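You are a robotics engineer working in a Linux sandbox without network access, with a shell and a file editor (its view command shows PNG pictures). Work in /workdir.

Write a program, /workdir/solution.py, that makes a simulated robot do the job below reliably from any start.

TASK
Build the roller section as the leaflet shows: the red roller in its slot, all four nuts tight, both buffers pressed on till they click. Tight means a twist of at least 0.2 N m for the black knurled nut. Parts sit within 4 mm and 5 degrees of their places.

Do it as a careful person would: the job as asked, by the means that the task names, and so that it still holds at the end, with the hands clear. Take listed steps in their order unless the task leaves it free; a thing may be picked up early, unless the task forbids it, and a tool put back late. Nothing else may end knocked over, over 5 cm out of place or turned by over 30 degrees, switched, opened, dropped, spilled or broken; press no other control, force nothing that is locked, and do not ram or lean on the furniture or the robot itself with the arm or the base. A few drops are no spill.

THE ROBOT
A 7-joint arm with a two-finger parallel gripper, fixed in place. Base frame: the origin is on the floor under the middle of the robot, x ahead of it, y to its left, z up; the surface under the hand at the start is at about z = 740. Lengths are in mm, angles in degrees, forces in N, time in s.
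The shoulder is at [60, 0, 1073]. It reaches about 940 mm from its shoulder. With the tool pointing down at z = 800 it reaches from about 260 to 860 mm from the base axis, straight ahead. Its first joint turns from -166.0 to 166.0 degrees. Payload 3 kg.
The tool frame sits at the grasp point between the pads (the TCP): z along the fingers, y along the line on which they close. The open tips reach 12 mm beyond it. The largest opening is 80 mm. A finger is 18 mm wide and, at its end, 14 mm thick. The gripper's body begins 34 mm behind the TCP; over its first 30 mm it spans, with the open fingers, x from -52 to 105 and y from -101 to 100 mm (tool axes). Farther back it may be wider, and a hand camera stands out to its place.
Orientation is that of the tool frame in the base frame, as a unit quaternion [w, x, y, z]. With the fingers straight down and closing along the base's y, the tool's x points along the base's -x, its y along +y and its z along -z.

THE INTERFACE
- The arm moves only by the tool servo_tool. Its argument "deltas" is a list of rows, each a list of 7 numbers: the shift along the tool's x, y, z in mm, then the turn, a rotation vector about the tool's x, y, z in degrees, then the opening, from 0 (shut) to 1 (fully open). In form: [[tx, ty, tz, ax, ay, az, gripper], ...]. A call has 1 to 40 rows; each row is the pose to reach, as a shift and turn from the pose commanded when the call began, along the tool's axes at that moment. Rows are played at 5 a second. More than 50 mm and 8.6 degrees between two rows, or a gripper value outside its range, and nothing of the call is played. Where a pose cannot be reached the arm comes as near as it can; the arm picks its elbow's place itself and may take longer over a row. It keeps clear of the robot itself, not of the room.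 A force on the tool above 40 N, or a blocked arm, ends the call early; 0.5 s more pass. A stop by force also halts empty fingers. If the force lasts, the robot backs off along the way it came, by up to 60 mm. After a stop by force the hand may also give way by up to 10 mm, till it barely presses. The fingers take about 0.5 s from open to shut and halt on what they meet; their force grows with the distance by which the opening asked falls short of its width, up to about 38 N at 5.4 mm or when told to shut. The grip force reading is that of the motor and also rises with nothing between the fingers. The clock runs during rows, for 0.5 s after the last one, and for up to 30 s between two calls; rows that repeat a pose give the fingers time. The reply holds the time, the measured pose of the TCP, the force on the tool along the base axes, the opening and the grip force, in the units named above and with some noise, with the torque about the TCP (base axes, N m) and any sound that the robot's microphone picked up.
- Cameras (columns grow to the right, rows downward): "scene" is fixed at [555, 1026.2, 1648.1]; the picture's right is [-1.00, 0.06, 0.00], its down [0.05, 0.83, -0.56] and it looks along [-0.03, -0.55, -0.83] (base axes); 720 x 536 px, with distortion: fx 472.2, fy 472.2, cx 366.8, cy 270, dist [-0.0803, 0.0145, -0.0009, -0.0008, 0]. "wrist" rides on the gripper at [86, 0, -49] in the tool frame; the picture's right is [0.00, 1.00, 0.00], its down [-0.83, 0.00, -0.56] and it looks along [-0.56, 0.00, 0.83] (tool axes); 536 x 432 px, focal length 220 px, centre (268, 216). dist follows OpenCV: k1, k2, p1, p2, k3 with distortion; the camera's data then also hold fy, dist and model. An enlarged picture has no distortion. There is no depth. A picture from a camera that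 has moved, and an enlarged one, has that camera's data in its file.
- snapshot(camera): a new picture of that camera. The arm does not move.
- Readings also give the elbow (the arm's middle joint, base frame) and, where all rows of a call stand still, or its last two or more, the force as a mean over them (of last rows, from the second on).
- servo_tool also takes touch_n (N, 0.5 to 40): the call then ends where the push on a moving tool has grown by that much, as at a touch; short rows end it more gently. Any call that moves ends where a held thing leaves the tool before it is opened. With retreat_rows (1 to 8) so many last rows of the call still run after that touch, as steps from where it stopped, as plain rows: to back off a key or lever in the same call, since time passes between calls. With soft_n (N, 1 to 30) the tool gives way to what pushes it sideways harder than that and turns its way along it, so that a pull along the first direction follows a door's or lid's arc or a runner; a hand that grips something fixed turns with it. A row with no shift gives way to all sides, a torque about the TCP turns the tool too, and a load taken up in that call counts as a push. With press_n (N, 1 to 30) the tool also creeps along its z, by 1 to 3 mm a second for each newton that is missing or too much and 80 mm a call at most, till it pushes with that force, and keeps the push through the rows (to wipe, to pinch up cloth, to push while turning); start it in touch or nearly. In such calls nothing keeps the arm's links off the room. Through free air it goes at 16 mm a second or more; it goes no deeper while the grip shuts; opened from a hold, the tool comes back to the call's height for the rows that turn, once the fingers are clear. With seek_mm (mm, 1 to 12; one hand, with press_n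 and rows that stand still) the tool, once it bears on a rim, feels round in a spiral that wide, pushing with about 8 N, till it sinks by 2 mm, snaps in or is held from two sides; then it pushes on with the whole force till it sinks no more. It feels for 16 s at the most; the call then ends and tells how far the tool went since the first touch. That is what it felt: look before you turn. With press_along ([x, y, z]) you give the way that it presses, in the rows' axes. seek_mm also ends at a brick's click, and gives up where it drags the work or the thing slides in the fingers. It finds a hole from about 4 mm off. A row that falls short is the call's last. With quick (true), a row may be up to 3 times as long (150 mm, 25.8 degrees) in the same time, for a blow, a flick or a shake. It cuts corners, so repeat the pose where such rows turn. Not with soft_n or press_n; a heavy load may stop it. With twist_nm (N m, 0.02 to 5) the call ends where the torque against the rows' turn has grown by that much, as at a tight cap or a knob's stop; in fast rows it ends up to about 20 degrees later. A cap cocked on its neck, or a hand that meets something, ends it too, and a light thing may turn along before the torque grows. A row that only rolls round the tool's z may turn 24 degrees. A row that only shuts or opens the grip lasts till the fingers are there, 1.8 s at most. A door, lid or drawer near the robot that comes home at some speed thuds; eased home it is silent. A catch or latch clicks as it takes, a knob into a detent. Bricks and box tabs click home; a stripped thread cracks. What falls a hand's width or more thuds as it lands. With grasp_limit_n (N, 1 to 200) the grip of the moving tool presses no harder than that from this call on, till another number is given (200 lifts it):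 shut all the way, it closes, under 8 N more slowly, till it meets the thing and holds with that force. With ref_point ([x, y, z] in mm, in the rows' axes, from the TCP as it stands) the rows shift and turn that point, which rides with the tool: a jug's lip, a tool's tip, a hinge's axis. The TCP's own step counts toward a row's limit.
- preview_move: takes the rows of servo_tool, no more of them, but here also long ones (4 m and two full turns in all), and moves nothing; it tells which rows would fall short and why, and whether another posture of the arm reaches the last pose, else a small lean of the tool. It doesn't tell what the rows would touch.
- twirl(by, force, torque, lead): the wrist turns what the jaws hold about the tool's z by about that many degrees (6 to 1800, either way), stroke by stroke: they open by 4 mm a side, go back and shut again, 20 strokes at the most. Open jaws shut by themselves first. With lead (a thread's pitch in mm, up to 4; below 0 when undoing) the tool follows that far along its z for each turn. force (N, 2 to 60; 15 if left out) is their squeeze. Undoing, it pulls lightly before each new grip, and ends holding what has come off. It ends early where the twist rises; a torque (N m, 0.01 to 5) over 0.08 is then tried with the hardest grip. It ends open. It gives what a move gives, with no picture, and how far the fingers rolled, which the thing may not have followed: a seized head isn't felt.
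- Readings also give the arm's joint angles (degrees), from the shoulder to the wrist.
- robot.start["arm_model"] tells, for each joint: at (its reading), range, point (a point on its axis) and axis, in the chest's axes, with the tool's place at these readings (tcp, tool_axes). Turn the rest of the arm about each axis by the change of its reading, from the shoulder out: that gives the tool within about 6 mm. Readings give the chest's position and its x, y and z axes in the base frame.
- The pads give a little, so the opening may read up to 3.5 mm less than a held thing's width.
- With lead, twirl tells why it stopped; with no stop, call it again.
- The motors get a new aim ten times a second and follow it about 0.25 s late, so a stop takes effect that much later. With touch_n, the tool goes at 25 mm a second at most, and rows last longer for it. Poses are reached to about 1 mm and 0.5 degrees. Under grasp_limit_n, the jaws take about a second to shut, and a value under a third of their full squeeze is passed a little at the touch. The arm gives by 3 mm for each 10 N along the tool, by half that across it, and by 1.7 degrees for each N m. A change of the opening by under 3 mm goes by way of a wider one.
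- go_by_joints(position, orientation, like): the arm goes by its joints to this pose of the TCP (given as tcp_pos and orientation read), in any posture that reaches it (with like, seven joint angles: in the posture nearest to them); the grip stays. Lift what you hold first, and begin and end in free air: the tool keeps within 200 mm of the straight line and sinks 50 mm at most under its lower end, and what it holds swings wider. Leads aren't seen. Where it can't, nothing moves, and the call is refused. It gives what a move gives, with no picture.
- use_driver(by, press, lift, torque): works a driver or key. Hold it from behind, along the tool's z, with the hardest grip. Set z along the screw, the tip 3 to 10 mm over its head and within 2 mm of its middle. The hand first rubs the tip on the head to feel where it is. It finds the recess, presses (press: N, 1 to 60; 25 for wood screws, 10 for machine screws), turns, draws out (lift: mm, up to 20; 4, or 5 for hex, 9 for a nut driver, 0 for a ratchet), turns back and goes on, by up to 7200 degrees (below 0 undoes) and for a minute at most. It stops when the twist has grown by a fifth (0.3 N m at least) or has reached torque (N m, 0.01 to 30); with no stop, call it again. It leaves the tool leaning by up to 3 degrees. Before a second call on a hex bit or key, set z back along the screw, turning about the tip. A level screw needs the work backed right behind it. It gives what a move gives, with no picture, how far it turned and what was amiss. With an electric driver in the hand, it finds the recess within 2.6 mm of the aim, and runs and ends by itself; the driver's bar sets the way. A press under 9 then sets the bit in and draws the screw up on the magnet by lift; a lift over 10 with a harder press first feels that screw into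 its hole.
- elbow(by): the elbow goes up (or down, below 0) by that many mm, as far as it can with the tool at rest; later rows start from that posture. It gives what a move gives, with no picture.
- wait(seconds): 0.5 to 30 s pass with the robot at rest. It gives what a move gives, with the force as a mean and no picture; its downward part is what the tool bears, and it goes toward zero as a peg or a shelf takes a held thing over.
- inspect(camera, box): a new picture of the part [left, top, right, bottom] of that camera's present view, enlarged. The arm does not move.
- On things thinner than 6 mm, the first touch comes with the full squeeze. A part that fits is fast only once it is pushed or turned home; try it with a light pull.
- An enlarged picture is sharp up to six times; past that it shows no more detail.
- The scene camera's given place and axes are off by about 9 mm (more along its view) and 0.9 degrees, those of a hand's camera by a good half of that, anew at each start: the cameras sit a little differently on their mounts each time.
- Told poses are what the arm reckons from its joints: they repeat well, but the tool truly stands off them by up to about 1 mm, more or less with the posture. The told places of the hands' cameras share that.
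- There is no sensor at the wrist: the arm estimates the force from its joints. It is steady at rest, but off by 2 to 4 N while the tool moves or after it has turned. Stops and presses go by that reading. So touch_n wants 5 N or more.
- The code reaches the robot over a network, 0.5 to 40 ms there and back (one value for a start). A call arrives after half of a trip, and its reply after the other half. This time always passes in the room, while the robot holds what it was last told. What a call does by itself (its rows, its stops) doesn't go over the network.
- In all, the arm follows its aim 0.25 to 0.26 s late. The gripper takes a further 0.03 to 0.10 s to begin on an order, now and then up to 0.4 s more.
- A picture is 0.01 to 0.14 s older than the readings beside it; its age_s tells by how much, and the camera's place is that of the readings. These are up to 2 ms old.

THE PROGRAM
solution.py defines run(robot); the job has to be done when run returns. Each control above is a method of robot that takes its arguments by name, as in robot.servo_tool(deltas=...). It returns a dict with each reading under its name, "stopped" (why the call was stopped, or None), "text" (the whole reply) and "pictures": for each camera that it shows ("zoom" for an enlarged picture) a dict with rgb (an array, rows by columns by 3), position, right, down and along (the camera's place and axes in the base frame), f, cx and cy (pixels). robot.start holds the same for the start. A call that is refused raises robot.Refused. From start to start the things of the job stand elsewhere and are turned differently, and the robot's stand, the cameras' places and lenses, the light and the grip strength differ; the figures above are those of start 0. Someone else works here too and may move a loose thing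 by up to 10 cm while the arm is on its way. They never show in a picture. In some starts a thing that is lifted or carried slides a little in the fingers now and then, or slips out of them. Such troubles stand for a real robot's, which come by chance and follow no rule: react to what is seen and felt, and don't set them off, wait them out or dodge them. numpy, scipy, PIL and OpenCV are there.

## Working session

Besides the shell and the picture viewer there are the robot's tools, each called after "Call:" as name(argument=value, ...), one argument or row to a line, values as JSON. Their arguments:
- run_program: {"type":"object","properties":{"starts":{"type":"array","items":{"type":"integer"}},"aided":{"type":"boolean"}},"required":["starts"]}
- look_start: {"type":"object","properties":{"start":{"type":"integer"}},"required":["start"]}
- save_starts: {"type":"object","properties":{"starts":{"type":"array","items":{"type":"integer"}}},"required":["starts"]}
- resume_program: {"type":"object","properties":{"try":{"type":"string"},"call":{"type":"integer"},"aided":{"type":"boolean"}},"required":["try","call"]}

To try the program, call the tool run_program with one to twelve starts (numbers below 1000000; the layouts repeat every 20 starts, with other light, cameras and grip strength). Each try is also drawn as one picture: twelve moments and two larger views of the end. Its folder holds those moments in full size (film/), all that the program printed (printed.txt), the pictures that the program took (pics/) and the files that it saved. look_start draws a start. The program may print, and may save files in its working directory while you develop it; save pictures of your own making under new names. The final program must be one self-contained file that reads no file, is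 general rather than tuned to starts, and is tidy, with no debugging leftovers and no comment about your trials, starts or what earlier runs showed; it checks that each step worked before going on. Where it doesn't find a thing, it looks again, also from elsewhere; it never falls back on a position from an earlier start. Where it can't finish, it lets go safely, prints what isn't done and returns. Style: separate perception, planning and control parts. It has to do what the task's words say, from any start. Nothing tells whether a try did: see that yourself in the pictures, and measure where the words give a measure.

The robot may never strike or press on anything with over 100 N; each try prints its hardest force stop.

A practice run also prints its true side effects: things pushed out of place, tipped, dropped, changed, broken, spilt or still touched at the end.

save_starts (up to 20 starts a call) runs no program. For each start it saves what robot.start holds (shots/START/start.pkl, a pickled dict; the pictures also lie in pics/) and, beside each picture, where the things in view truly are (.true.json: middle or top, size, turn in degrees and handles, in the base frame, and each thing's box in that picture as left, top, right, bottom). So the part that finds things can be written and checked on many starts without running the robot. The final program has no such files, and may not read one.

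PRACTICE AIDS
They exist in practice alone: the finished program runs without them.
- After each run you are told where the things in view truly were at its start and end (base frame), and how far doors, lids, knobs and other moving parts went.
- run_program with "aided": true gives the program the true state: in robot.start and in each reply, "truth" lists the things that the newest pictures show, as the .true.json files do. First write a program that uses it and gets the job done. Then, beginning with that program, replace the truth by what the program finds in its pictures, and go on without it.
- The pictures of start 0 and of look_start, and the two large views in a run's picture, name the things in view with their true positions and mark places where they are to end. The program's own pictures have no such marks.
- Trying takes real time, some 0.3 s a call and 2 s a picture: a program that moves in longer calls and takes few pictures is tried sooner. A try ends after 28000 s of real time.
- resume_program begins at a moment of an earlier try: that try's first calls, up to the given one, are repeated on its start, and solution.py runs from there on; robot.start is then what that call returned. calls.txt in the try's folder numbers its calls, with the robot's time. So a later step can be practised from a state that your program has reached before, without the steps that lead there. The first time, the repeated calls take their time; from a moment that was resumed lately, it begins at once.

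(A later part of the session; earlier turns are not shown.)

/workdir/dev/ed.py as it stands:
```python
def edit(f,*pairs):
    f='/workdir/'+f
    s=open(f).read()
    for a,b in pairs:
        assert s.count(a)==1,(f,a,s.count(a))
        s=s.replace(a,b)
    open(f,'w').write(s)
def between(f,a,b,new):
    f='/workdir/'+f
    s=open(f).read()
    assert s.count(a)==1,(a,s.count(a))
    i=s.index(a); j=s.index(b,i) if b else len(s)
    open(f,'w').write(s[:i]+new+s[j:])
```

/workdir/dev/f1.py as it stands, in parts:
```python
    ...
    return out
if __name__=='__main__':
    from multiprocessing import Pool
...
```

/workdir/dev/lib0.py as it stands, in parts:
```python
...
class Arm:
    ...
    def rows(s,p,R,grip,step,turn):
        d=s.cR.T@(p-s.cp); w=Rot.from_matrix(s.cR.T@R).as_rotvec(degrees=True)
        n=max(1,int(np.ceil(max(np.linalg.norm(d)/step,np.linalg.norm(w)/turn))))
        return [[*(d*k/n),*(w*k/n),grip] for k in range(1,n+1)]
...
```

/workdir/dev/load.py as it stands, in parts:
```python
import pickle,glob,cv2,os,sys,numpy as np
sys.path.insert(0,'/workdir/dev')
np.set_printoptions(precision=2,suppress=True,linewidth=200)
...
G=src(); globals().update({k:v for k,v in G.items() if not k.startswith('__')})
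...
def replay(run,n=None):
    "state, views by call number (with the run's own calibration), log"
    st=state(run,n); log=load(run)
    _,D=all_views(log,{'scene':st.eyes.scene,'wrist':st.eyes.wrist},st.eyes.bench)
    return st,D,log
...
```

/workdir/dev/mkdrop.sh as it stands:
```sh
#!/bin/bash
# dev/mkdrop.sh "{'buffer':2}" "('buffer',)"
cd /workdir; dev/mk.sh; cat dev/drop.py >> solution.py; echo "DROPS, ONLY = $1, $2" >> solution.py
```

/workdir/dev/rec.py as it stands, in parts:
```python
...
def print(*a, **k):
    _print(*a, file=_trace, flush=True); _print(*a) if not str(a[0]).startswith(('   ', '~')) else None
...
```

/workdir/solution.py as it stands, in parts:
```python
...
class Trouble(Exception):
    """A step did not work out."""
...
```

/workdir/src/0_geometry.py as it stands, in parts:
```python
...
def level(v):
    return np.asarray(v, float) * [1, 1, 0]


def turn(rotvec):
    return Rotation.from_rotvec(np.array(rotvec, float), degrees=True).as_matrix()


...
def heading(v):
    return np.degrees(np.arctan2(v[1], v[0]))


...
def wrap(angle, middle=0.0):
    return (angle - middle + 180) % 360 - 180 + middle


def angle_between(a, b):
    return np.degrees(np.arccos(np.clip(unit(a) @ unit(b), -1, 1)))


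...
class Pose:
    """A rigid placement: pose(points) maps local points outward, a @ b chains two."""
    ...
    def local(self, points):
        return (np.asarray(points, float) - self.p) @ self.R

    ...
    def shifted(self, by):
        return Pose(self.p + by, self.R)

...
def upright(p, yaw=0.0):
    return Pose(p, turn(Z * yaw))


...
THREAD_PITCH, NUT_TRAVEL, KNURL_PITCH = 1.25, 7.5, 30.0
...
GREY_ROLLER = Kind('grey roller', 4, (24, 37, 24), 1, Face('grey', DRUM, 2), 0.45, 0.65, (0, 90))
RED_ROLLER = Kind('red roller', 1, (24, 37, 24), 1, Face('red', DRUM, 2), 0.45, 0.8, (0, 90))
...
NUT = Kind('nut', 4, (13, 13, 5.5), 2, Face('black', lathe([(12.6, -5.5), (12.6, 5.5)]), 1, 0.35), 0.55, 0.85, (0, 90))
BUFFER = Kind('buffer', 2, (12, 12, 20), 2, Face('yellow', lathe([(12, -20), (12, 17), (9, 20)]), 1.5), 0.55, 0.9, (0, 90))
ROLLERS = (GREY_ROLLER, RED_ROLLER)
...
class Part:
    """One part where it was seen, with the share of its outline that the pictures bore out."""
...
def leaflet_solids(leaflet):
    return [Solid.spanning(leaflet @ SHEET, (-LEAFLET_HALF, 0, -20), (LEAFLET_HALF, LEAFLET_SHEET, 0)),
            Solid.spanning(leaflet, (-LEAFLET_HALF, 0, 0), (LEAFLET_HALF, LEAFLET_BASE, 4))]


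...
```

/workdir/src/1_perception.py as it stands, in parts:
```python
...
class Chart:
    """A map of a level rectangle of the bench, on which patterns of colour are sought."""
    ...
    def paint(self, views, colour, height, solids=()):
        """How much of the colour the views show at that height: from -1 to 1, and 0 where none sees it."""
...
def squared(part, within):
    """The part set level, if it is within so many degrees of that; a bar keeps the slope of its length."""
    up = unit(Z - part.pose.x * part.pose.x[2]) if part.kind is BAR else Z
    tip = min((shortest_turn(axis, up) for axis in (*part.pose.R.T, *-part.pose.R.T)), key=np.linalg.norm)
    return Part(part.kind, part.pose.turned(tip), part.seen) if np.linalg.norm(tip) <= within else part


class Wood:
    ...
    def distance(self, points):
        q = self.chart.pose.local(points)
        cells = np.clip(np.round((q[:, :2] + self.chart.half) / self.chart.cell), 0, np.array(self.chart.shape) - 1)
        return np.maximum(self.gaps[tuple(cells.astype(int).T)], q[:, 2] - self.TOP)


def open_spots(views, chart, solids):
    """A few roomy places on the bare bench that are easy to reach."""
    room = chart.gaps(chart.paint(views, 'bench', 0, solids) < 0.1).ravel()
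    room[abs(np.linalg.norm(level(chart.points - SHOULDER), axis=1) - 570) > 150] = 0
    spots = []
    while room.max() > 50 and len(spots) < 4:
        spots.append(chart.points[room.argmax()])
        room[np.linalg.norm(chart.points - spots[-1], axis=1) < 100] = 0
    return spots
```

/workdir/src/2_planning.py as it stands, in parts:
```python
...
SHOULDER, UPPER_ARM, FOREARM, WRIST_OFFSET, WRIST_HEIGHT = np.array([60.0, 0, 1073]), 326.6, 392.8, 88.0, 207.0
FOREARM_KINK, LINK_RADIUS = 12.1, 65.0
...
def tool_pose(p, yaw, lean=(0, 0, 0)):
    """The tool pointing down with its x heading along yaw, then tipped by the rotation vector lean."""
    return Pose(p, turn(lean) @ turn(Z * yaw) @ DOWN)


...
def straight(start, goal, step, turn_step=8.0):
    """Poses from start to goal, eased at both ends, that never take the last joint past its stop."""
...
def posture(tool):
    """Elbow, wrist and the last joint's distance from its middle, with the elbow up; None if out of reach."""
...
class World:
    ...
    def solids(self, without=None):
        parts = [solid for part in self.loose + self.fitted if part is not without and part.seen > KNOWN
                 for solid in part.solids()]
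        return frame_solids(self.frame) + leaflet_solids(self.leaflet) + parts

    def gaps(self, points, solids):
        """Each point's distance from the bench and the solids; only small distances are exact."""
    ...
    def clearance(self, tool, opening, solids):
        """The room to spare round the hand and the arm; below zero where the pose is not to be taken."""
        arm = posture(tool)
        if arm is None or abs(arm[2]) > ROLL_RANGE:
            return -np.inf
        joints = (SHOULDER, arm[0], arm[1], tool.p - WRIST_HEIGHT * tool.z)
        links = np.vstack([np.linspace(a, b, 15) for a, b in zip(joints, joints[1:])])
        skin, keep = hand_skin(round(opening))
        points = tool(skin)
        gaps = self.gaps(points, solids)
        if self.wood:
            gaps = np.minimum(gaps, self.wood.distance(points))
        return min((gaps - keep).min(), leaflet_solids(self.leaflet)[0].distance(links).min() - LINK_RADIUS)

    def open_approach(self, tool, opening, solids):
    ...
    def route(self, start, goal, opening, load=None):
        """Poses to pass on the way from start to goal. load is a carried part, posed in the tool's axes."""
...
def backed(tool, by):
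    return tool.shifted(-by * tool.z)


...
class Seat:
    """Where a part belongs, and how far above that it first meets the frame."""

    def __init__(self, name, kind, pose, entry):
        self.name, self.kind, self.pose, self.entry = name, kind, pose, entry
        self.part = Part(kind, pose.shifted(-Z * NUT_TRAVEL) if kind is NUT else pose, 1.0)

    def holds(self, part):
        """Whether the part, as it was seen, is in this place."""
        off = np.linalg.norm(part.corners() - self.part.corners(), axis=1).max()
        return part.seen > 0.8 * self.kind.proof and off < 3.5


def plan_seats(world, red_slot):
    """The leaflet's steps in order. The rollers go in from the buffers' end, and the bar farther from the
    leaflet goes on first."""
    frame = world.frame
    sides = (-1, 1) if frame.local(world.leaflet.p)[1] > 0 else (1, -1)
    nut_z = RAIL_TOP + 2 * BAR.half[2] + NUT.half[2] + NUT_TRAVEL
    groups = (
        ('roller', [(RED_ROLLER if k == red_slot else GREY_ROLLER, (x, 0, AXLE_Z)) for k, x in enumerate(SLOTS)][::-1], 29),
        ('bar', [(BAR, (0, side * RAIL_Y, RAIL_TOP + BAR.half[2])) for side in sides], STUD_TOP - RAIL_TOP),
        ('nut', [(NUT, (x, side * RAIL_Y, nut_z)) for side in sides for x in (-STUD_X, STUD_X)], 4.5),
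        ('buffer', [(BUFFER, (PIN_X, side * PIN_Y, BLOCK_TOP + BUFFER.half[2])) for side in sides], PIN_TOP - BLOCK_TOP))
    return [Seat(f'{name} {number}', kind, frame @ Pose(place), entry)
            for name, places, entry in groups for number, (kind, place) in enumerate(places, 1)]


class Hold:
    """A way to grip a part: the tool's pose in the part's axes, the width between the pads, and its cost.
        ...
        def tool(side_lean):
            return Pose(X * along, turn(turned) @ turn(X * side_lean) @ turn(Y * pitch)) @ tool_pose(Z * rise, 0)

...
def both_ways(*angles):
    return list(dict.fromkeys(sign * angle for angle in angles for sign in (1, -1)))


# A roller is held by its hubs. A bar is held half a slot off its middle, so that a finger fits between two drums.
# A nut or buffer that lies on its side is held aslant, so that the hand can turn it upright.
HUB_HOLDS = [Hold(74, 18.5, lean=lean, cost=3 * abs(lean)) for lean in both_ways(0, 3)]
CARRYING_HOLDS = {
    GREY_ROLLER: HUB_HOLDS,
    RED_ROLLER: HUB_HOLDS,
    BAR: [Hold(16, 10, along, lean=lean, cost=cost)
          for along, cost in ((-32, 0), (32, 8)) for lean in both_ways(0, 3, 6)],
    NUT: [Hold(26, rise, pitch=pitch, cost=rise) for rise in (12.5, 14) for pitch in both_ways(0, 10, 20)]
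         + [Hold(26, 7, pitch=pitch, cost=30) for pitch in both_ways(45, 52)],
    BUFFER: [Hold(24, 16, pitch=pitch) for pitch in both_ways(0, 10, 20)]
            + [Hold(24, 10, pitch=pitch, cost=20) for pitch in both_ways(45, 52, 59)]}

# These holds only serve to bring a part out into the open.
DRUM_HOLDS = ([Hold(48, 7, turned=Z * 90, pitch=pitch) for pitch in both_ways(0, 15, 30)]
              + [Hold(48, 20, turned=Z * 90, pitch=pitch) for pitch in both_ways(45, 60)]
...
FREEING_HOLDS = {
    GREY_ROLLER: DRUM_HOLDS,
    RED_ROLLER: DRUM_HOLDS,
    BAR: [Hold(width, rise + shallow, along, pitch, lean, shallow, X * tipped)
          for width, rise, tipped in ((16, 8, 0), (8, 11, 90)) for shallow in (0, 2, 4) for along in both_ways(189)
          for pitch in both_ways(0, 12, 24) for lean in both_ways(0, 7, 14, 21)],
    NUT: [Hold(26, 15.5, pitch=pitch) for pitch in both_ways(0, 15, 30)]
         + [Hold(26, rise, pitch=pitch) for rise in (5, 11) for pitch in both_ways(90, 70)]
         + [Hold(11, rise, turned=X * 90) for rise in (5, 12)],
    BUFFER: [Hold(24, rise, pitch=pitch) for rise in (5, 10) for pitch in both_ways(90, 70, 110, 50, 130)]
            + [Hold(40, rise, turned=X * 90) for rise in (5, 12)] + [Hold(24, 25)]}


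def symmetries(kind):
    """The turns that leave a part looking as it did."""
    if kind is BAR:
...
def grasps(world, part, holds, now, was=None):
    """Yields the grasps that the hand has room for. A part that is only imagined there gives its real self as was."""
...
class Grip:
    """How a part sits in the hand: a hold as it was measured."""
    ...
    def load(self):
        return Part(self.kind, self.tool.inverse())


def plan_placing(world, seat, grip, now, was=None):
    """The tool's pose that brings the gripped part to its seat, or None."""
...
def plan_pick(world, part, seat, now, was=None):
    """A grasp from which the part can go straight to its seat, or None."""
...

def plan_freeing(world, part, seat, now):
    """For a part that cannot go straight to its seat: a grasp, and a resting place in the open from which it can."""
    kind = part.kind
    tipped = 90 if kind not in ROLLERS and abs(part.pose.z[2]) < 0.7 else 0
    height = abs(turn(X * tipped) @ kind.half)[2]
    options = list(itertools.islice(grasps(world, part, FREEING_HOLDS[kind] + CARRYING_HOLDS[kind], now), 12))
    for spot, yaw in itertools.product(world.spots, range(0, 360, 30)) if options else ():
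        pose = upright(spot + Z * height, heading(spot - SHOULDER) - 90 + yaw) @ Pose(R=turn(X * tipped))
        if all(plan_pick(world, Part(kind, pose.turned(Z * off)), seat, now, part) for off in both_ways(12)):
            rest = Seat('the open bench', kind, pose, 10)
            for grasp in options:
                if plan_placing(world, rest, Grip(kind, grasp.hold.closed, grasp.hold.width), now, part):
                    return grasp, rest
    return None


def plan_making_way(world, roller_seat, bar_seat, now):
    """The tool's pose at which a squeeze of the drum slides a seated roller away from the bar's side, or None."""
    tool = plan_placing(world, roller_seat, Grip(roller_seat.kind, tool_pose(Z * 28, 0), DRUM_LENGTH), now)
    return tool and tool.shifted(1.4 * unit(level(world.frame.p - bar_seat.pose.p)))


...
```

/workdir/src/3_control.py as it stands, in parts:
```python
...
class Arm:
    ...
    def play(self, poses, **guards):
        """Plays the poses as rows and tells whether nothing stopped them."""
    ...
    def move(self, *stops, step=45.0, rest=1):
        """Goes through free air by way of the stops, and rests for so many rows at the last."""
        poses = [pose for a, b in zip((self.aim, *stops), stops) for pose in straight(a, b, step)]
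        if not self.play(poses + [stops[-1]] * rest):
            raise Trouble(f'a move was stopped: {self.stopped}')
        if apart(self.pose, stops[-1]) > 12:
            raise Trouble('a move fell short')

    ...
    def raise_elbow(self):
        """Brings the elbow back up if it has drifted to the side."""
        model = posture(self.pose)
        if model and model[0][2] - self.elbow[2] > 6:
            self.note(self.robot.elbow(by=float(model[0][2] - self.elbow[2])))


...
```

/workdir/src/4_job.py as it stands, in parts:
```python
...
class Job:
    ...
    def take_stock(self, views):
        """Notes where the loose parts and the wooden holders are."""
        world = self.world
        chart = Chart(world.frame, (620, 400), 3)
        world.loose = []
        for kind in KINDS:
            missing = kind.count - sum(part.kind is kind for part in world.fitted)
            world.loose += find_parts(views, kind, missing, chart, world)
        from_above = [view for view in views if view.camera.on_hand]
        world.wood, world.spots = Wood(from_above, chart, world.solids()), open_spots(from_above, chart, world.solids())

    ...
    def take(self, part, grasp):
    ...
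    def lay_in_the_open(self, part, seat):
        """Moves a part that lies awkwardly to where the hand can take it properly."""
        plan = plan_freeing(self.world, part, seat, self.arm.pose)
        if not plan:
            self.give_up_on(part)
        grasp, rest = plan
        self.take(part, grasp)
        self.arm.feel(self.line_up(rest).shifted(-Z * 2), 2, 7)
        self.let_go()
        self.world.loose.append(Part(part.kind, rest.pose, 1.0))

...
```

```bash
cd /workdir && cat > /tmp/e3.py <<'E'
import sys; sys.path.insert(0,'/workdir/dev')
from ed import *
between('src/1_perception.py','def open_spots(',None,'''def open_spots(views, chart, world):
    """A few roomy places on the bare bench, well in front of the leaflet and within reach."""
    room = chart.gaps(chart.paint(views, 'bench', 0, world.solids()) < 0.1).ravel()
    room *= (world.leaflet.local(chart.points)[:, 1] < -70) & (np.linalg.norm(level(chart.points - SHOULDER), axis=1) < 790)
    spots = []
    while room.max() > 45 and len(spots) < 6:
        spots.append(chart.points[room.argmax()])
        room[np.linalg.norm(chart.points - spots[-1], axis=1) < 80] = 0
    return spots
''')
edit('src/4_job.py',("open_spots(from_above, chart, world.solids())","open_spots(from_above, chart, world)"))
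edit('src/2_planning.py',
('''# A nut or buffer that lies on its side is held aslant, so that the hand can turn it upright.
''',''),
('''    NUT: [Hold(26, rise, pitch=pitch, cost=rise) for rise in (12.5, 14) for pitch in both_ways(0, 10, 20)]
         + [Hold(26, 7, pitch=pitch, cost=30) for pitch in both_ways(45, 52)],
    BUFFER: [Hold(24, 16, pitch=pitch) for pitch in both_ways(0, 10, 20)]
            + [Hold(24, 10, pitch=pitch, cost=20) for pitch in both_ways(45, 52, 59)]}
''','''    NUT: [Hold(26, rise, pitch=pitch, cost=rise) for rise in (12.5, 14) for pitch in both_ways(0, 10, 20)],
    BUFFER: [Hold(24, 16, pitch=pitch) for pitch in both_ways(0, 10, 20)]}
'''),
('''# These holds only serve to bring a part out into the open.
''','''# These holds only serve to bring a part out into the open. The slanting ones also let the hand turn it upright.
'''),
('''    NUT: [Hold(26, 15.5, pitch=pitch) for pitch in both_ways(0, 15, 30)]
''','''    NUT: [Hold(26, 15.5, pitch=pitch) for pitch in both_ways(0, 15, 30)]
         + [Hold(26, 11, pitch=pitch) for pitch in both_ways(40, 48, 55)]
'''),
('''    BUFFER: [Hold(24, rise, pitch=pitch) for rise in (5, 10) for pitch in both_ways(90, 70, 110, 50, 130)]
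''','''    BUFFER: [Hold(24, rise, pitch=pitch) for rise in (5, 10) for pitch in both_ways(90, 70, 110, 130)]
            + [Hold(24, rise, pitch=pitch) for rise in (10, 15) for pitch in both_ways(38, 45, 52)]
'''),
('''        return min((gaps - keep).min(), leaflet_solids(self.leaflet)[0].distance(links).min() - LINK_RADIUS)
''','''        sway = LINK_RADIUS + max(angle_between(tool.z, -Z) - 20, 0)
        return min((gaps - keep).min(), leaflet_solids(self.leaflet)[0].distance(links).min() - sway)
'''))
between('src/2_planning.py','def plan_freeing(','def plan_making_way','''def plan_freeing(world, part, seat, now):
    """For a part that cannot go straight to its seat: a grasp and a resting place in the open, or None. A nut or
    buffer that cannot be set upright at once is laid on its side there, crosswise, where it is easier to take."""
    kind = part.kind
    spots = sorted(world.spots, key=lambda spot: np.linalg.norm(spot - part.pose.p))[:3]
    attitudes = [(0, yaw) for yaw in (0, 45, 90, 135)] if kind in ROLLERS else [(0, 0), (90, 0), (90, 180)]
    for (tipped, yaw), spot in itertools.product(attitudes, spots):
        height = abs(turn(X * tipped) @ kind.half)[2]
        pose = upright(spot + Z * height, heading(spot - SHOULDER) + yaw) @ Pose(R=turn(X * tipped))
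        rest = Seat('the open bench', kind, pose, 10)
        if tipped or plan_pick(world, rest.part, seat, now, part):
            holds = [hold for hold in FREEING_HOLDS[kind] + CARRYING_HOLDS[kind]
                     if plan_placing(world, rest, Grip(kind, hold.closed, hold.width), now, part)]
            grasp = next(grasps(world, part, holds, now), None)
            if grasp:
                return grasp, rest
    return None


''')
edit('src/2_planning.py',
('''        self.part = Part(kind, pose.shifted(-Z * NUT_TRAVEL) if kind is NUT else pose, 1.0)
''','''        self.part = Part(kind, pose.shifted(-Z * travel), 1.0)
'''),
('''    """Where a part belongs, and how far above that it first meets the frame."""

    def __init__(self, name, kind, pose, entry):
''','''    """Where a part is set down, how far above that it first meets the frame, and how far it then travels on."""

    def __init__(self, name, kind, pose, entry, travel=0):
'''),
('''    return [Seat(f'{name} {number}', kind, frame @ Pose(place), entry)
''','''    return [Seat(f'{name} {number}', kind, frame @ Pose(place), entry, NUT_TRAVEL * (kind is NUT))
'''))
E
python3 /tmp/e3.py && cat > dev/lie.py <<'E'
"offline: recovery plans for small parts lying at random"
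from load import *
import time,sys
def go(a):
    run,kindname=a
    st,D,log=replay(run,60); w=st.world; kind=G[kindname]; rng=np.random.default_rng(1)
    views=[v for i,v in D.items() if v.camera.on_hand and not v.zoom][:3]
    chart=Chart(w.frame,(620,400),3); w.spots=open_spots(views,chart,w)
    seats=plan_seats(w,3); out=[run+' spots '+str([w.frame.local(s)[:2].round().tolist() for s in w.spots])]
    k=len(seats)-1 if kind is BUFFER else 9
    seat=seats[k]; w.fitted=[s.part for s in seats[:k]]; w.loose=[p for p in w.loose if p.kind is BUFFER and kind is NUT]
    now=tool_pose(w.frame((300,0,200)),heading(w.frame.p-SHOULDER)+250)
    for t in range(10):
        x,y=rng.uniform(240,420),rng.uniform(-80,120); p=w.frame((x,y,0)); z=12+(8 if w.wood.distance(p[None])[0]<0.1 else 0)+(kind is NUT)
        part=Part(kind,upright(p+Z*z,rng.uniform(0,360))@Pose(R=turn(X*90)),1.0); msg=f'  {x:.0f},{y:.0f},{z} top {heading(w.frame.R.T@part.pose.z):.0f}:'
        t0=time.time()
        for n in range(3):
            if plan_pick(w,part,seat,now): msg+=' pick'; break
            r=plan_freeing(w,part,seat,now)
            if not r: msg+=' FAIL'; break
            g,rest=r; put=plan_placing(w,rest,Grip(kind,g.hold.closed,g.hold.width),g.tool)
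            try: 
                w.route(now,backed(g.tool,70),80); w.route(g.tool.shifted(Z*25),put.shifted(Z*29),g.hold.width,Grip(kind,g.hold.closed,g.hold.width).load()); ok=''
            except Trouble: ok='NOWAY'
            msg+=f' [tilt {angle_between(g.tool.z,-Z):.0f} w{g.hold.width} -> {w.frame.local(rest.pose.p)[:2].round()} up {rest.pose.z[2]:.0f} tilt {angle_between(put.z,-Z):.0f} dir {wrap(heading(-put.z)-heading(put.p-SHOULDER)):.0f} {ok}]'; part=rest.part
        out.append(msg+f' {time.time()-t0:.0f}s')
    return '\n'.join(out)
if __name__=='__main__':
    from multiprocessing import Pool
    with Pool(2) as p:
        for o in p.imap(go,[(r,sys.argv[1]) for r in ('035_start27','035_start28')]): print(o)
E
cd dev && python3 lie.py BUFFER && python3 lie.py NUT
```

```text
035_start27 spots [[439.0, 152.0], [76.0, -145.0], [-461.0, 146.0], [-11.0, -139.0], [157.0, -139.0], [238.0, -130.0]]
  332,110,12 top -128: [tilt 0 w40 -> [439. 152.] up 0 tilt 0 dir 0 ] [tilt 0 w40 -> [439. 152.] up 0 tilt 0 dir 0 ] [tilt 0 w40 -> [439. 152.] up 0 tilt 0 dir 0 ] 11s
  411,-18,20 top -28: [tilt 0 w40 -> [439. 152.] up 0 tilt 0 dir 0 ] [tilt 0 w40 -> [439. 152.] up 0 tilt 0 dir 0 ] [tilt 0 w40 -> [439. 152.] up 0 tilt 0 dir 0 ] 10s
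  389,2,12 top 18: FAIL 7s
  245,71,12 top 14: [tilt 0 w24 -> [439. 152.] up 0 tilt 0 dir 0 ] [tilt 0 w40 -> [439. 152.] up 0 tilt 0 dir 0 ] [tilt 0 w40 -> [439. 152.] up 0 tilt 0 dir 0 ] 11s
  299,78,12 top -71: [tilt 15 w24 -> [439. 152.] up 0 tilt 0 dir 0 ] [tilt 0 w40 -> [439. 152.] up 0 tilt 0 dir 0 ] [tilt 0 w40 -> [439. 152.] up 0 tilt 0 dir 0 ] 10s
  322,-53,20 top -35: [tilt 15 w40 -> [439. 152.] up 0 tilt 0 dir 0 ] [tilt 0 w40 -> [439. 152.] up 0 tilt 0 dir 0 ] [tilt 0 w40 -> [439. 152.] up 0 tilt 0 dir 0 ] 11s
  277,-28,20 top 90: FAIL 7s
  290,17,12 top 173: FAIL 9s
  413,65,12 top 15: [tilt 0 w40 -> [439. 152.] up 0 tilt 0 dir 0 ] [tilt 0 w40 -> [439. 152.] up 0 tilt 0 dir 0 ] [tilt 0 w40 -> [439. 152.] up 0 tilt 0 dir 0 ] 10s
  290,-48,20 top 169: FAIL 7s
035_start28 spots [[445.0, 143.0], [-464.0, 113.0], [364.0, 143.0], [40.0, -127.0], [-53.0, -121.0], [121.0, -121.0]]
  332,110,12 top -173: [tilt 0 w40 -> [364. 143.] up 0 tilt 0 dir 0 ] [tilt 0 w40 -> [364. 143.] up 0 tilt 0 dir 0 ] [tilt 0 w40 -> [364. 143.] up 0 tilt 0 dir 0 ] 11s
  411,-18,12 top -73: [tilt 15 w24 -> [445. 143.] up 0 tilt 0 dir 0 ] [tilt 0 w40 -> [445. 143.] up 0 tilt 0 dir 0 ] [tilt 0 w40 -> [445. 143.] up 0 tilt 0 dir 0 ] 9s
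  389,2,20 top -27: [tilt 0 w40 -> [364. 143.] up 0 tilt 0 dir 0 ] [tilt 0 w40 -> [364. 143.] up 0 tilt 0 dir 0 ] [tilt 0 w40 -> [364. 143.] up 0 tilt 0 dir 0 ] 11s
  245,71,12 top -31: [tilt 30 w40 -> [364. 143.] up 0 tilt 0 dir 0 ] [tilt 0 w40 -> [364. 143.] up 0 tilt 0 dir 0 ] [tilt 0 w40 -> [364. 143.] up 0 tilt 0 dir 0 ] 11s
  299,78,12 top -116: [tilt 15 w40 -> [364. 143.] up 0 tilt 0 dir 0 ] [tilt 0 w40 -> [364. 143.] up 0 tilt 0 dir 0 ] [tilt 0 w40 -> [364. 143.] up 0 tilt 0 dir 0 ] 11s
  322,-53,20 top -80: [tilt 0 w40 -> [364. 143.] up 0 tilt 0 dir 0 ] [tilt 0 w40 -> [364. 143.] up 0 tilt 0 dir 0 ] [tilt 0 w40 -> [364. 143.] up 0 tilt 0 dir 0 ] 11s
  277,-28,20 top 45: [tilt 38 w24 -> [364. 143.] up 0 tilt 38 dir -89 ] [tilt 0 w40 -> [364. 143.] up 0 tilt 0 dir 0 ] [tilt 0 w40 -> [364. 143.] up 0 tilt 0 dir 0 ] 14s
  290,17,20 top 128: [tilt 0 w40 -> [364. 143.] up 0 tilt 0 dir 0 ] [tilt 0 w40 -> [364. 143.] up 0 tilt 0 dir 0 ] [tilt 0 w40 -> [364. 143.] up 0 tilt 0 dir 0 ] 12s
  413,65,12 top -30: [tilt 0 w40 -> [445. 143.] up 0 tilt 0 dir 0 ] [tilt 0 w40 -> [445. 143.] up 0 tilt 0 dir 0 ] [tilt 0 w40 -> [445. 143.] up 0 tilt 0 dir 0 ] 10s
  290,-48,20 top 124: [tilt 0 w24 -> [364. 143.] up 0 tilt 0 dir 0 ] [tilt 0 w40 -> [364. 143.] up 0 tilt 0 dir 0 ] [tilt 0 w40 -> [364. 143.] up 0 tilt 0 dir 0 ] 12s
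035_start27 spots [[439.0, 152.0], [76.0, -145.0], [-461.0, 146.0], [-11.0, -139.0], [157.0, -139.0], [238.0, -130.0]]
  332,110,13 top -128: [tilt 0 w11 -> [439. 152.] up 0 tilt 0 dir 0 ] [tilt 0 w11 -> [439. 152.] up 0 tilt 0 dir 0 ] [tilt 0 w11 -> [439. 152.] up 0 tilt 0 dir 0 ] 11s
  411,-18,21 top -28: [tilt 0 w11 -> [439. 152.] up 0 tilt 0 dir 0 ] [tilt 0 w11 -> [439. 152.] up 0 tilt 0 dir 0 ] [tilt 0 w11 -> [439. 152.] up 0 tilt 0 dir 0 ] 11s
  389,2,13 top 18: [tilt 0 w11 -> [439. 152.] up 0 tilt 0 dir 0 ] [tilt 0 w11 -> [439. 152.] up 0 tilt 0 dir 0 ] [tilt 0 w11 -> [439. 152.] up 0 tilt 0 dir 0 ] 10s
  245,71,13 top 14: [tilt 0 w26 -> [439. 152.] up 0 tilt 0 dir 0 ] [tilt 0 w11 -> [439. 152.] up 0 tilt 0 dir 0 ] [tilt 0 w11 -> [439. 152.] up 0 tilt 0 dir 0 ] 12s
  299,78,13 top -71: [tilt 0 w11 -> [439. 152.] up 0 tilt 0 dir 0 ] [tilt 0 w11 -> [439. 152.] up 0 tilt 0 dir 0 ] [tilt 0 w11 -> [439. 152.] up 0 tilt 0 dir 0 ] 11s
  322,-53,21 top -35: [tilt 0 w11 -> [ 238. -130.] up 0 tilt 15 dir 180 ] [tilt 15 w11 -> [ 238. -130.] up 0 tilt 15 dir 180 ] [tilt 15 w11 -> [ 238. -130.] up 0 tilt 15 dir 180 ] 15s
  277,-28,21 top 90: [tilt 15 w11 -> [ 238. -130.] up 0 tilt 15 dir 180 ] [tilt 15 w11 -> [ 238. -130.] up 0 tilt 15 dir 180 ] [tilt 15 w11 -> [ 238. -130.] up 0 tilt 15 dir 180 ] 16s
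  290,17,13 top 173: FAIL 8s
  413,65,13 top 15: [tilt 0 w11 -> [439. 152.] up 0 tilt 0 dir 0 ] [tilt 0 w11 -> [439. 152.] up 0 tilt 0 dir 0 ] [tilt 0 w11 -> [439. 152.] up 0 tilt 0 dir 0 ] 11s
  290,-48,21 top 169: FAIL 9s
035_start28 spots [[445.0, 143.0], [-464.0, 113.0], [364.0, 143.0], [40.0, -127.0], [-53.0, -121.0], [121.0, -121.0]]
  332,110,13 top -173: [tilt 0 w11 -> [364. 143.] up 0 tilt 0 dir 0 ] [tilt 0 w11 -> [364. 143.] up 0 tilt 0 dir 0 ] [tilt 0 w11 -> [364. 143.] up 0 tilt 0 dir 0 ] 10s
  411,-18,13 top -73: [tilt 0 w11 -> [445. 143.] up 0 tilt 0 dir 0 ] [tilt 0 w11 -> [445. 143.] up 0 tilt 0 dir 0 ] [tilt 0 w11 -> [445. 143.] up 0 tilt 0 dir 0 ] 9s
  389,2,21 top -27: [tilt 0 w11 -> [364. 143.] up 0 tilt 0 dir 0 ] [tilt 0 w11 -> [364. 143.] up 0 tilt 0 dir 0 ] [tilt 0 w11 -> [364. 143.] up 0 tilt 0 dir 0 ] 10s
  245,71,13 top -31: [tilt 0 w11 -> [364. 143.] up 0 tilt 0 dir 0 ] [tilt 0 w11 -> [364. 143.] up 0 tilt 0 dir 0 ] [tilt 0 w11 -> [364. 143.] up 0 tilt 0 dir 0 ] 10s
  299,78,13 top -116: [tilt 0 w11 -> [364. 143.] up 0 tilt 0 dir 0 ] [tilt 0 w11 -> [364. 143.] up 0 tilt 0 dir 0 ] [tilt 0 w11 -> [364. 143.] up 0 tilt 0 dir 0 ] 10s
  322,-53,21 top -80: [tilt 0 w11 -> [364. 143.] up 0 tilt 0 dir 0 ] [tilt 0 w11 -> [364. 143.] up 0 tilt 0 dir 0 ] [tilt 0 w11 -> [364. 143.] up 0 tilt 0 dir 0 ] 10s
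  277,-28,21 top 45: [tilt 20 w26 -> [364. 143.] up 0 tilt 20 dir 90 ] [tilt 0 w11 -> [364. 143.] up 0 tilt 0 dir 0 ] [tilt 0 w11 -> [364. 143.] up 0 tilt 0 dir 0 ] 11s
  290,17,21 top 128: [tilt 0 w11 -> [364. 143.] up 0 tilt 0 dir 0 ] [tilt 0 w11 -> [364. 143.] up 0 tilt 0 dir 0 ] [tilt 0 w11 -> [364. 143.] up 0 tilt 0 dir 0 ] 10s
  413,65,13 top -30: [tilt 0 w11 -> [445. 143.] up 0 tilt 0 dir 0 ] [tilt 0 w11 -> [445. 143.] up 0 tilt 0 dir 0 ] [tilt 0 w11 -> [445. 143.] up 0 tilt 0 dir 0 ] 9s
  290,-48,21 top 124: [tilt 15 w11 -> [ 121. -121.] up 0 tilt 0 dir 90 ] [tilt 0 w11 -> [ 121. -121.] up 0 tilt 0 dir 90 ] [tilt 0 w11 -> [ 121. -121.] up 0 tilt 0 dir 90 ] 17s
```

```bash
cd /workdir/dev && cat > /tmp/l2.py <<'E'
import sys; sys.path.insert(0,'/workdir/dev')
from load import *
st,D,log=replay('035_start28',60); w=st.world; kind=BUFFER
seats=plan_seats(w,3); seat=seats[-1]; w.fitted=[s.part for s in seats[:-1]]; w.loose=[]
now=tool_pose(w.frame((300,0,200)),heading(w.frame.p-SHOULDER)+250)
for xy in ((445,143),(364,143),(121,-121),(240,-120),(330,-90),(500,50),(500,0)):
    spot=w.frame((*xy,0)); pose=upright(spot+Z*20)
    print(xy, round(np.linalg.norm(level(spot-SHOULDER))), bool(plan_pick(w,Part(kind,pose),seat,now)))
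    for side in (0,180):
      row=[]
      for d in range(0,360,45):
        tool=upright(spot+Z*20,heading(spot-SHOULDER)+d)@Hold(24,10,pitch=45,turned=Z*side).tool if side==0 else upright(spot+Z*20,heading(spot-SHOULDER)+d)@Hold(24,10,pitch=-45,turned=Z*180).tool
        a=posture(tool)
        if a is None: row.append('  reach  '); continue
        joints = (SHOULDER, a[0], a[1], tool.p - WRIST_HEIGHT * tool.z)
        links = np.vstack([np.linspace(a, b, 15) for a, b in zip(joints, joints[1:])])
        row.append('%4.0f:%4.0f/%3.0f/%4.0f'%(wrap(heading(-tool.z)-heading(spot-SHOULDER)),a[2],leaflet_solids(w.leaflet)[0].distance(links).min(),w.clearance(tool,38,w.solids())))
      print('   ',' '.join(row))
E
python3 /tmp/l2.py
```

```text
(445, 143) 657 True
      reach     reach     90:-179/136/-inf  135:-172/ 87/-inf  180: 135/ 93/ -26 -135:  82/ 83/ -26  -90:  89/124/ -26   reach  
      reach     reach     90:   1/136/  12  135:   8/ 87/  -3  180: -45/ 93/   3 -135: -98/ 83/  -7  -90: -91/124/  12   reach  
(364, 143) 611 True
      reach     45: 162/110/-inf   90: 176/109/-inf  135:-180/ 65/-inf -180: 135/ 36/ -54 -135:  90/ 85/ -26  -90:  94/133/ -26  -45: 108/127/ -26
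      reach     45: -18/110/  12   90:  -4/109/  12  135:   0/ 65/ -25 -180: -45/ 36/ -54 -135: -90/ 85/  -5  -90: -86/133/  12  -45: -72/127/   3
(121, -121) 788 True
      reach     reach     reach    135:-150/132/-inf -180: -45/106/ -26 -135:  60/135/ -26   reach     reach  
      reach     reach     reach    135:  30/132/ -17 -180: 135/106/ -24 -135:-120/135/ -25   reach     reach  
(240, -120) 807 True
      reach     reach     reach    135:-146/115/-inf   reach   -135:  56/122/ -26   reach     reach  
      reach     reach     reach    135:  34/115/  -9   reach   -135:-124/122/  -9   reach     reach  
(330, -90) 806 True
      reach     reach     reach    135:-146/107/-inf   reach   -135:  56/116/ -26   reach     reach  
      reach     reach     reach    135:  34/107/   3   reach   -135:-124/116/ -10   reach     reach  
(500, 50) 765 True
      reach     reach     reach    135:-154/ 98/-inf -180: -45/ 46/ -44 -135:  64/ 97/ -26   reach     reach  
      reach     reach     reach    135:  26/ 98/   8  180: 135/ 46/ -44 -135:-116/ 97/   3   reach     reach  
(500, 0) 805 True
      reach     reach     reach    135:-146/ 86/-inf   reach   -135:  56/ 93/ -26   reach     reach  
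      reach     reach     reach    135:  34/ 86/  -4   reach   -135:-124/ 93/   3   reach     reach  
```

```bash
cd /workdir && cat > /tmp/e4.py <<'E'
import sys; sys.path.insert(0,'/workdir/dev')
from ed import *
between('src/2_planning.py','def plan_freeing(','def plan_making_way','''def plan_freeing(world, part, seat, now):
    """For a part that cannot go straight to its seat: a grasp and a resting place in the open, or None. A nut or
    buffer that cannot be set down so that it rights itself is laid crosswise on its side, for a second go."""
    kind = part.kind
    spots = sorted(world.spots, key=lambda spot: np.linalg.norm(spot - part.pose.p))[:3]
    attitudes = itertools.product(*RESTING_ATTITUDES[kind])
    for (tipped, yaw), spot in itertools.product(attitudes, spots):
        height = abs(turn(X * tipped) @ kind.half)[2]
        pose = upright(spot + Z * height, heading(spot - SHOULDER) + yaw) @ Pose(R=turn(X * tipped))
        rest = Seat('the open bench', kind, pose, 10)
        rest.part = squared(rest.part, 40)
        if tipped == 90 or plan_pick(world, rest.part, seat, now, part):
            holds = [hold for hold in FREEING_HOLDS[kind] + CARRYING_HOLDS[kind]
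                     if plan_placing(world, rest, Grip(kind, hold.closed, hold.width), now, part)]
            grasp = next(grasps(world, part, holds, now), None)
            if grasp:
                return grasp, rest
    return None


''')
edit('src/2_planning.py',
('''         + [Hold(26, 11, pitch=pitch) for pitch in both_ways(40, 48, 55)]
         + [Hold(26, rise, pitch=pitch) for rise in (5, 11) for pitch in both_ways(90, 70)]
''','''         + [Hold(26, rise, pitch=pitch) for rise in (6, 12) for pitch in both_ways(90, 70, 58, 46)]
'''),
('''for rise in (10, 15) for pitch in both_ways(38, 45, 52)]''','''for rise in (12, 16) for pitch in both_ways(41, 45)]'''),
('''+ [Hold(24, 25)]}
''','''+ [Hold(24, 25)]}
# How far a part may be tipped, and which ways it may be turned, when it is set down in the open.
RESTING_ATTITUDES = {GREY_ROLLER: ((0,), (0, 90)), RED_ROLLER: ((0,), (0, 90)),
                     NUT: ((0, 35, 90), (0, 180)), BUFFER: ((0, 12, 90), (0, 180))}
'''))
edit('src/4_job.py',("self.world.loose.append(Part(part.kind, rest.pose, 1.0))","self.world.loose.append(rest.part)"))
E
python3 /tmp/e4.py; cd dev && python3 lie.py BUFFER && python3 lie.py NUT
```

```text
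035_start27 spots [[439.0, 152.0], [76.0, -145.0], [-461.0, 146.0], [-11.0, -139.0], [157.0, -139.0], [238.0, -130.0]]
  332,110,12 top -128: [tilt 0 w40 -> [439. 152.] up 0 tilt 0 dir 0 ] [tilt 45 w24 -> [439. 152.] up 1 tilt 33 dir -89 ] pick 17s
  411,-18,20 top -28: [tilt 0 w40 -> [439. 152.] up 0 tilt 0 dir 0 ] [tilt 45 w24 -> [439. 152.] up 1 tilt 33 dir -89 ] pick 16s
  389,2,12 top 18: FAIL 12s
  245,71,12 top 14: [tilt 45 w24 -> [439. 152.] up 1 tilt 33 dir -89 ] pick 8s
  299,78,12 top -71: [tilt 15 w24 -> [439. 152.] up 0 tilt 0 dir 0 ] [tilt 45 w24 -> [439. 152.] up 1 tilt 33 dir -89 ] pick 17s
  322,-53,20 top -35: [tilt 15 w40 -> [439. 152.] up 0 tilt 0 dir 0 ] [tilt 45 w24 -> [439. 152.] up 1 tilt 33 dir -89 ] pick 17s
  277,-28,20 top 90: FAIL 14s
  290,17,12 top 173: FAIL 15s
  413,65,12 top 15: [tilt 45 w24 -> [439. 152.] up 1 tilt 33 dir -89 ] pick 7s
  290,-48,20 top 169: FAIL 14s
035_start28 spots [[445.0, 143.0], [-464.0, 113.0], [364.0, 143.0], [40.0, -127.0], [-53.0, -121.0], [121.0, -121.0]]
  332,110,12 top -173: [tilt 45 w24 -> [364. 143.] up 1 tilt 33 dir -89 ] pick 8s
  411,-18,12 top -73: [tilt 15 w24 -> [445. 143.] up 0 tilt 0 dir 0 ] [tilt 45 w24 -> [445. 143.] up 1 tilt 33 dir -89 ] pick 14s
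  389,2,20 top -27: [tilt 0 w40 -> [364. 143.] up 0 tilt 0 dir 0 ] [tilt 45 w24 -> [364. 143.] up 1 tilt 33 dir -89 ] pick 15s
  245,71,12 top -31: [tilt 30 w40 -> [364. 143.] up 0 tilt 0 dir 0 ] [tilt 45 w24 -> [364. 143.] up 1 tilt 33 dir -89 ] pick 17s
  299,78,12 top -116: [tilt 15 w40 -> [364. 143.] up 0 tilt 0 dir 0 ] [tilt 45 w24 -> [364. 143.] up 1 tilt 33 dir -89 ] pick 18s
  322,-53,20 top -80: [tilt 0 w40 -> [364. 143.] up 0 tilt 0 dir 0 ] [tilt 45 w24 -> [364. 143.] up 1 tilt 33 dir -89 ] pick 17s
  277,-28,20 top 45: [tilt 45 w24 -> [364. 143.] up 1 tilt 33 dir -89 ] pick 7s
  290,17,20 top 128: [tilt 0 w40 -> [364. 143.] up 0 tilt 0 dir 0 ] [tilt 45 w24 -> [364. 143.] up 1 tilt 33 dir -89 ] pick 18s
  413,65,12 top -30: [tilt 0 w40 -> [445. 143.] up 0 tilt 0 dir 0 ] [tilt 45 w24 -> [445. 143.] up 1 tilt 33 dir -89 ] pick 15s
  290,-48,20 top 124: [tilt 0 w24 -> [364. 143.] up 0 tilt 0 dir 0 ] [tilt 45 w24 -> [364. 143.] up 1 tilt 33 dir -89 ] pick 19s
035_start27 spots [[439.0, 152.0], [76.0, -145.0], [-461.0, 146.0], [-11.0, -139.0], [157.0, -139.0], [238.0, -130.0]]
  332,110,13 top -128: [tilt 20 w26 -> [439. 152.] up 1 tilt 35 dir 89 ] pick 7s
  411,-18,21 top -28: [tilt 20 w26 -> [439. 152.] up 1 tilt 35 dir 89 ] pick 7s
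  389,2,13 top 18: [tilt 0 w11 -> [439. 152.] up 0 tilt 0 dir 0 ] [tilt 20 w26 -> [439. 152.] up 1 tilt 35 dir 90 ] pick 20s
  245,71,13 top 14: [tilt 32 w26 -> [439. 152.] up 1 tilt 23 dir -90 ] pick 11s
  299,78,13 top -71: [tilt 20 w26 -> [439. 152.] up 1 tilt 35 dir 89 ] pick 7s
  322,-53,21 top -35: [tilt 0 w11 -> [ 238. -130.] up 0 tilt 15 dir 180 ] [tilt 15 w11 -> [ 238. -130.] up 0 tilt 15 dir 180 ] [tilt 15 w11 -> [ 238. -130.] up 0 tilt 15 dir 180 ] 48s
  277,-28,21 top 90: [tilt 15 w11 -> [ 238. -130.] up 0 tilt 15 dir 180 ] [tilt 15 w11 -> [ 238. -130.] up 0 tilt 15 dir 180 ] [tilt 15 w11 -> [ 238. -130.] up 0 tilt 15 dir 180 ] 52s
  290,17,13 top 173: FAIL 17s
  413,65,13 top 15: [tilt 25 w26 -> [439. 152.] up 1 tilt 35 dir 89 ] pick 7s
  290,-48,21 top 169: FAIL 21s
035_start28 spots [[445.0, 143.0], [-464.0, 113.0], [364.0, 143.0], [40.0, -127.0], [-53.0, -121.0], [121.0, -121.0]]
  332,110,13 top -173: [tilt 20 w26 -> [364. 143.] up 1 tilt 35 dir 90 ] pick 6s
  411,-18,13 top -73: [tilt 0 w11 -> [445. 143.] up 0 tilt 0 dir 0 ] [tilt 20 w26 -> [445. 143.] up 1 tilt 35 dir 90 ] pick 17s
  389,2,21 top -27: [tilt 20 w26 -> [364. 143.] up 1 tilt 35 dir 89 ] pick 6s
  245,71,13 top -31: [tilt 0 w11 -> [364. 143.] up 0 tilt 0 dir 0 ] [tilt 20 w26 -> [364. 143.] up 1 tilt 35 dir 90 ] pick 19s
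  299,78,13 top -116: [tilt 20 w26 -> [364. 143.] up 1 tilt 35 dir 89 ] pick 6s
  322,-53,21 top -80: [tilt 25 w26 -> [364. 143.] up 1 tilt 35 dir 89 ] pick 6s
  277,-28,21 top 45: [tilt 20 w26 -> [364. 143.] up 1 tilt 35 dir 89 ] pick 8s
  290,17,21 top 128: [tilt 0 w11 -> [364. 143.] up 0 tilt 0 dir 0 ] [tilt 20 w26 -> [364. 143.] up 1 tilt 35 dir 90 ] pick 19s
  413,65,13 top -30: [tilt 25 w26 -> [445. 143.] up 1 tilt 35 dir 89 ] pick 6s
  290,-48,21 top 124: [tilt 15 w11 -> [ 121. -121.] up 0 tilt 0 dir 90 ] [tilt 0 w11 -> [ 121. -121.] up 0 tilt 0 dir 90 ] [tilt 0 w11 -> [ 121. -121.] up 0 tilt 0 dir 90 ] 56s
```

```bash
cd /workdir && cat > /tmp/e5.py <<'E'
import sys; sys.path.insert(0,'/workdir/dev')
from ed import *
between('src/1_perception.py','def open_spots(',None,'''def open_spots(views, chart, world):
    """A few roomy places on the bare bench that are in front of the leaflet and easy to reach."""
    room = chart.gaps(chart.paint(views, 'bench', 0, world.solids()) < 0.1).ravel()
    room[world.leaflet.local(chart.points)[:, 1] > -55] = 0
    room[np.linalg.norm(level(chart.points - SHOULDER), axis=1) > 700] = 0
    spots = []
    while room.max() > 40 and len(spots) < 4:
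        spots.append(chart.points[room.argmax()])
        room[np.linalg.norm(chart.points - spots[-1], axis=1) < 70] = 0
    return spots
''')
edit('src/3_control.py',
('''        """Goes through free air by way of the stops, and rests for so many rows at the last."""
        poses = [pose for a, b in zip((self.aim, *stops), stops) for pose in straight(a, b, step)]
        if not self.play(poses + [stops[-1]] * rest):
            raise Trouble(f'a move was stopped: {self.stopped}')
''','''        """Goes through free air by way of the stops, and rests for so many rows at the last. With the tool
        aslant the elbow drifts to the side, so then it is raised again every few rows."""
        aslant = max(angle_between(pose.z, -Z) for pose in (self.aim, *stops)) > 27
        poses = [pose for a, b in zip((self.aim, *stops), stops) for pose in straight(a, b, step, 6 if aslant else 8)]
        poses += [stops[-1]] * rest
        batch = 12 if aslant else len(poses)
        for first in range(0, len(poses), batch):
            if first:
                self.raise_elbow()
            if not self.play(poses[first:first + batch]):
                raise Trouble(f'a move was stopped: {self.stopped}')
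'''))
edit('src/2_planning.py',("spots = sorted(world.spots, key=lambda spot: np.linalg.norm(spot - part.pose.p))[:3]","spots = sorted(world.spots, key=lambda spot: np.linalg.norm(spot - part.pose.p))[:2]"))
E
python3 /tmp/e5.py; cd dev && python3 lie.py BUFFER | grep -v "pick" && cd .. && dev/mkdrop.sh "{'buffer':1,'nut':1}" "('nut','buffer',)" && tail -1 solution.py
```

```text
035_start27 spots [[421.0, 167.0], [466.0, 113.0], [367.0, 122.0], [-266.0, 74.0]]
  411,-18,20 top -28: [tilt 0 w40 -> [466. 113.] up 0 tilt 0 dir 0 ] [tilt 0 w40 -> [466. 113.] up 0 tilt 0 dir 0 ] [tilt 0 w40 -> [466. 113.] up 0 tilt 0 dir 0 ] 11s
  389,2,12 top 18: FAIL 6s
  277,-28,20 top 90: FAIL 10s
  290,17,12 top 173: FAIL 13s
035_start28 spots [[400.0, 158.0], [463.0, 125.0], [-449.0, 167.0], [355.0, 104.0]]
1907 solution.py
DROPS, ONLY = {'buffer':1,'nut':1}, ('nut','buffer',)
```

```bash
cd /workdir && sed -i 's/axis=1) > 700\] = 0/axis=1) > 665] = 0/' src/1_perception.py && cd dev && python3 lie.py BUFFER | grep -v "pick" && cd .. && dev/mkdrop.sh "{'buffer':1,'nut':1}" "('nut','buffer',)" && tail -1 solution.py
```

```text
035_start27 spots [[421.0, 167.0], [466.0, 113.0], [367.0, 122.0]]
  411,-18,20 top -28: [tilt 0 w40 -> [466. 113.] up 0 tilt 0 dir 0 ] [tilt 0 w40 -> [466. 113.] up 0 tilt 0 dir 0 ] [tilt 0 w40 -> [466. 113.] up 0 tilt 0 dir 0 ] 12s
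  389,2,12 top 18: FAIL 7s
  277,-28,20 top 90: FAIL 10s
  290,17,12 top 173: FAIL 13s
035_start28 spots [[400.0, 158.0], [472.0, 155.0], [355.0, 104.0]]
1907 solution.py
DROPS, ONLY = {'buffer':1,'nut':1}, ('nut','buffer',)
```

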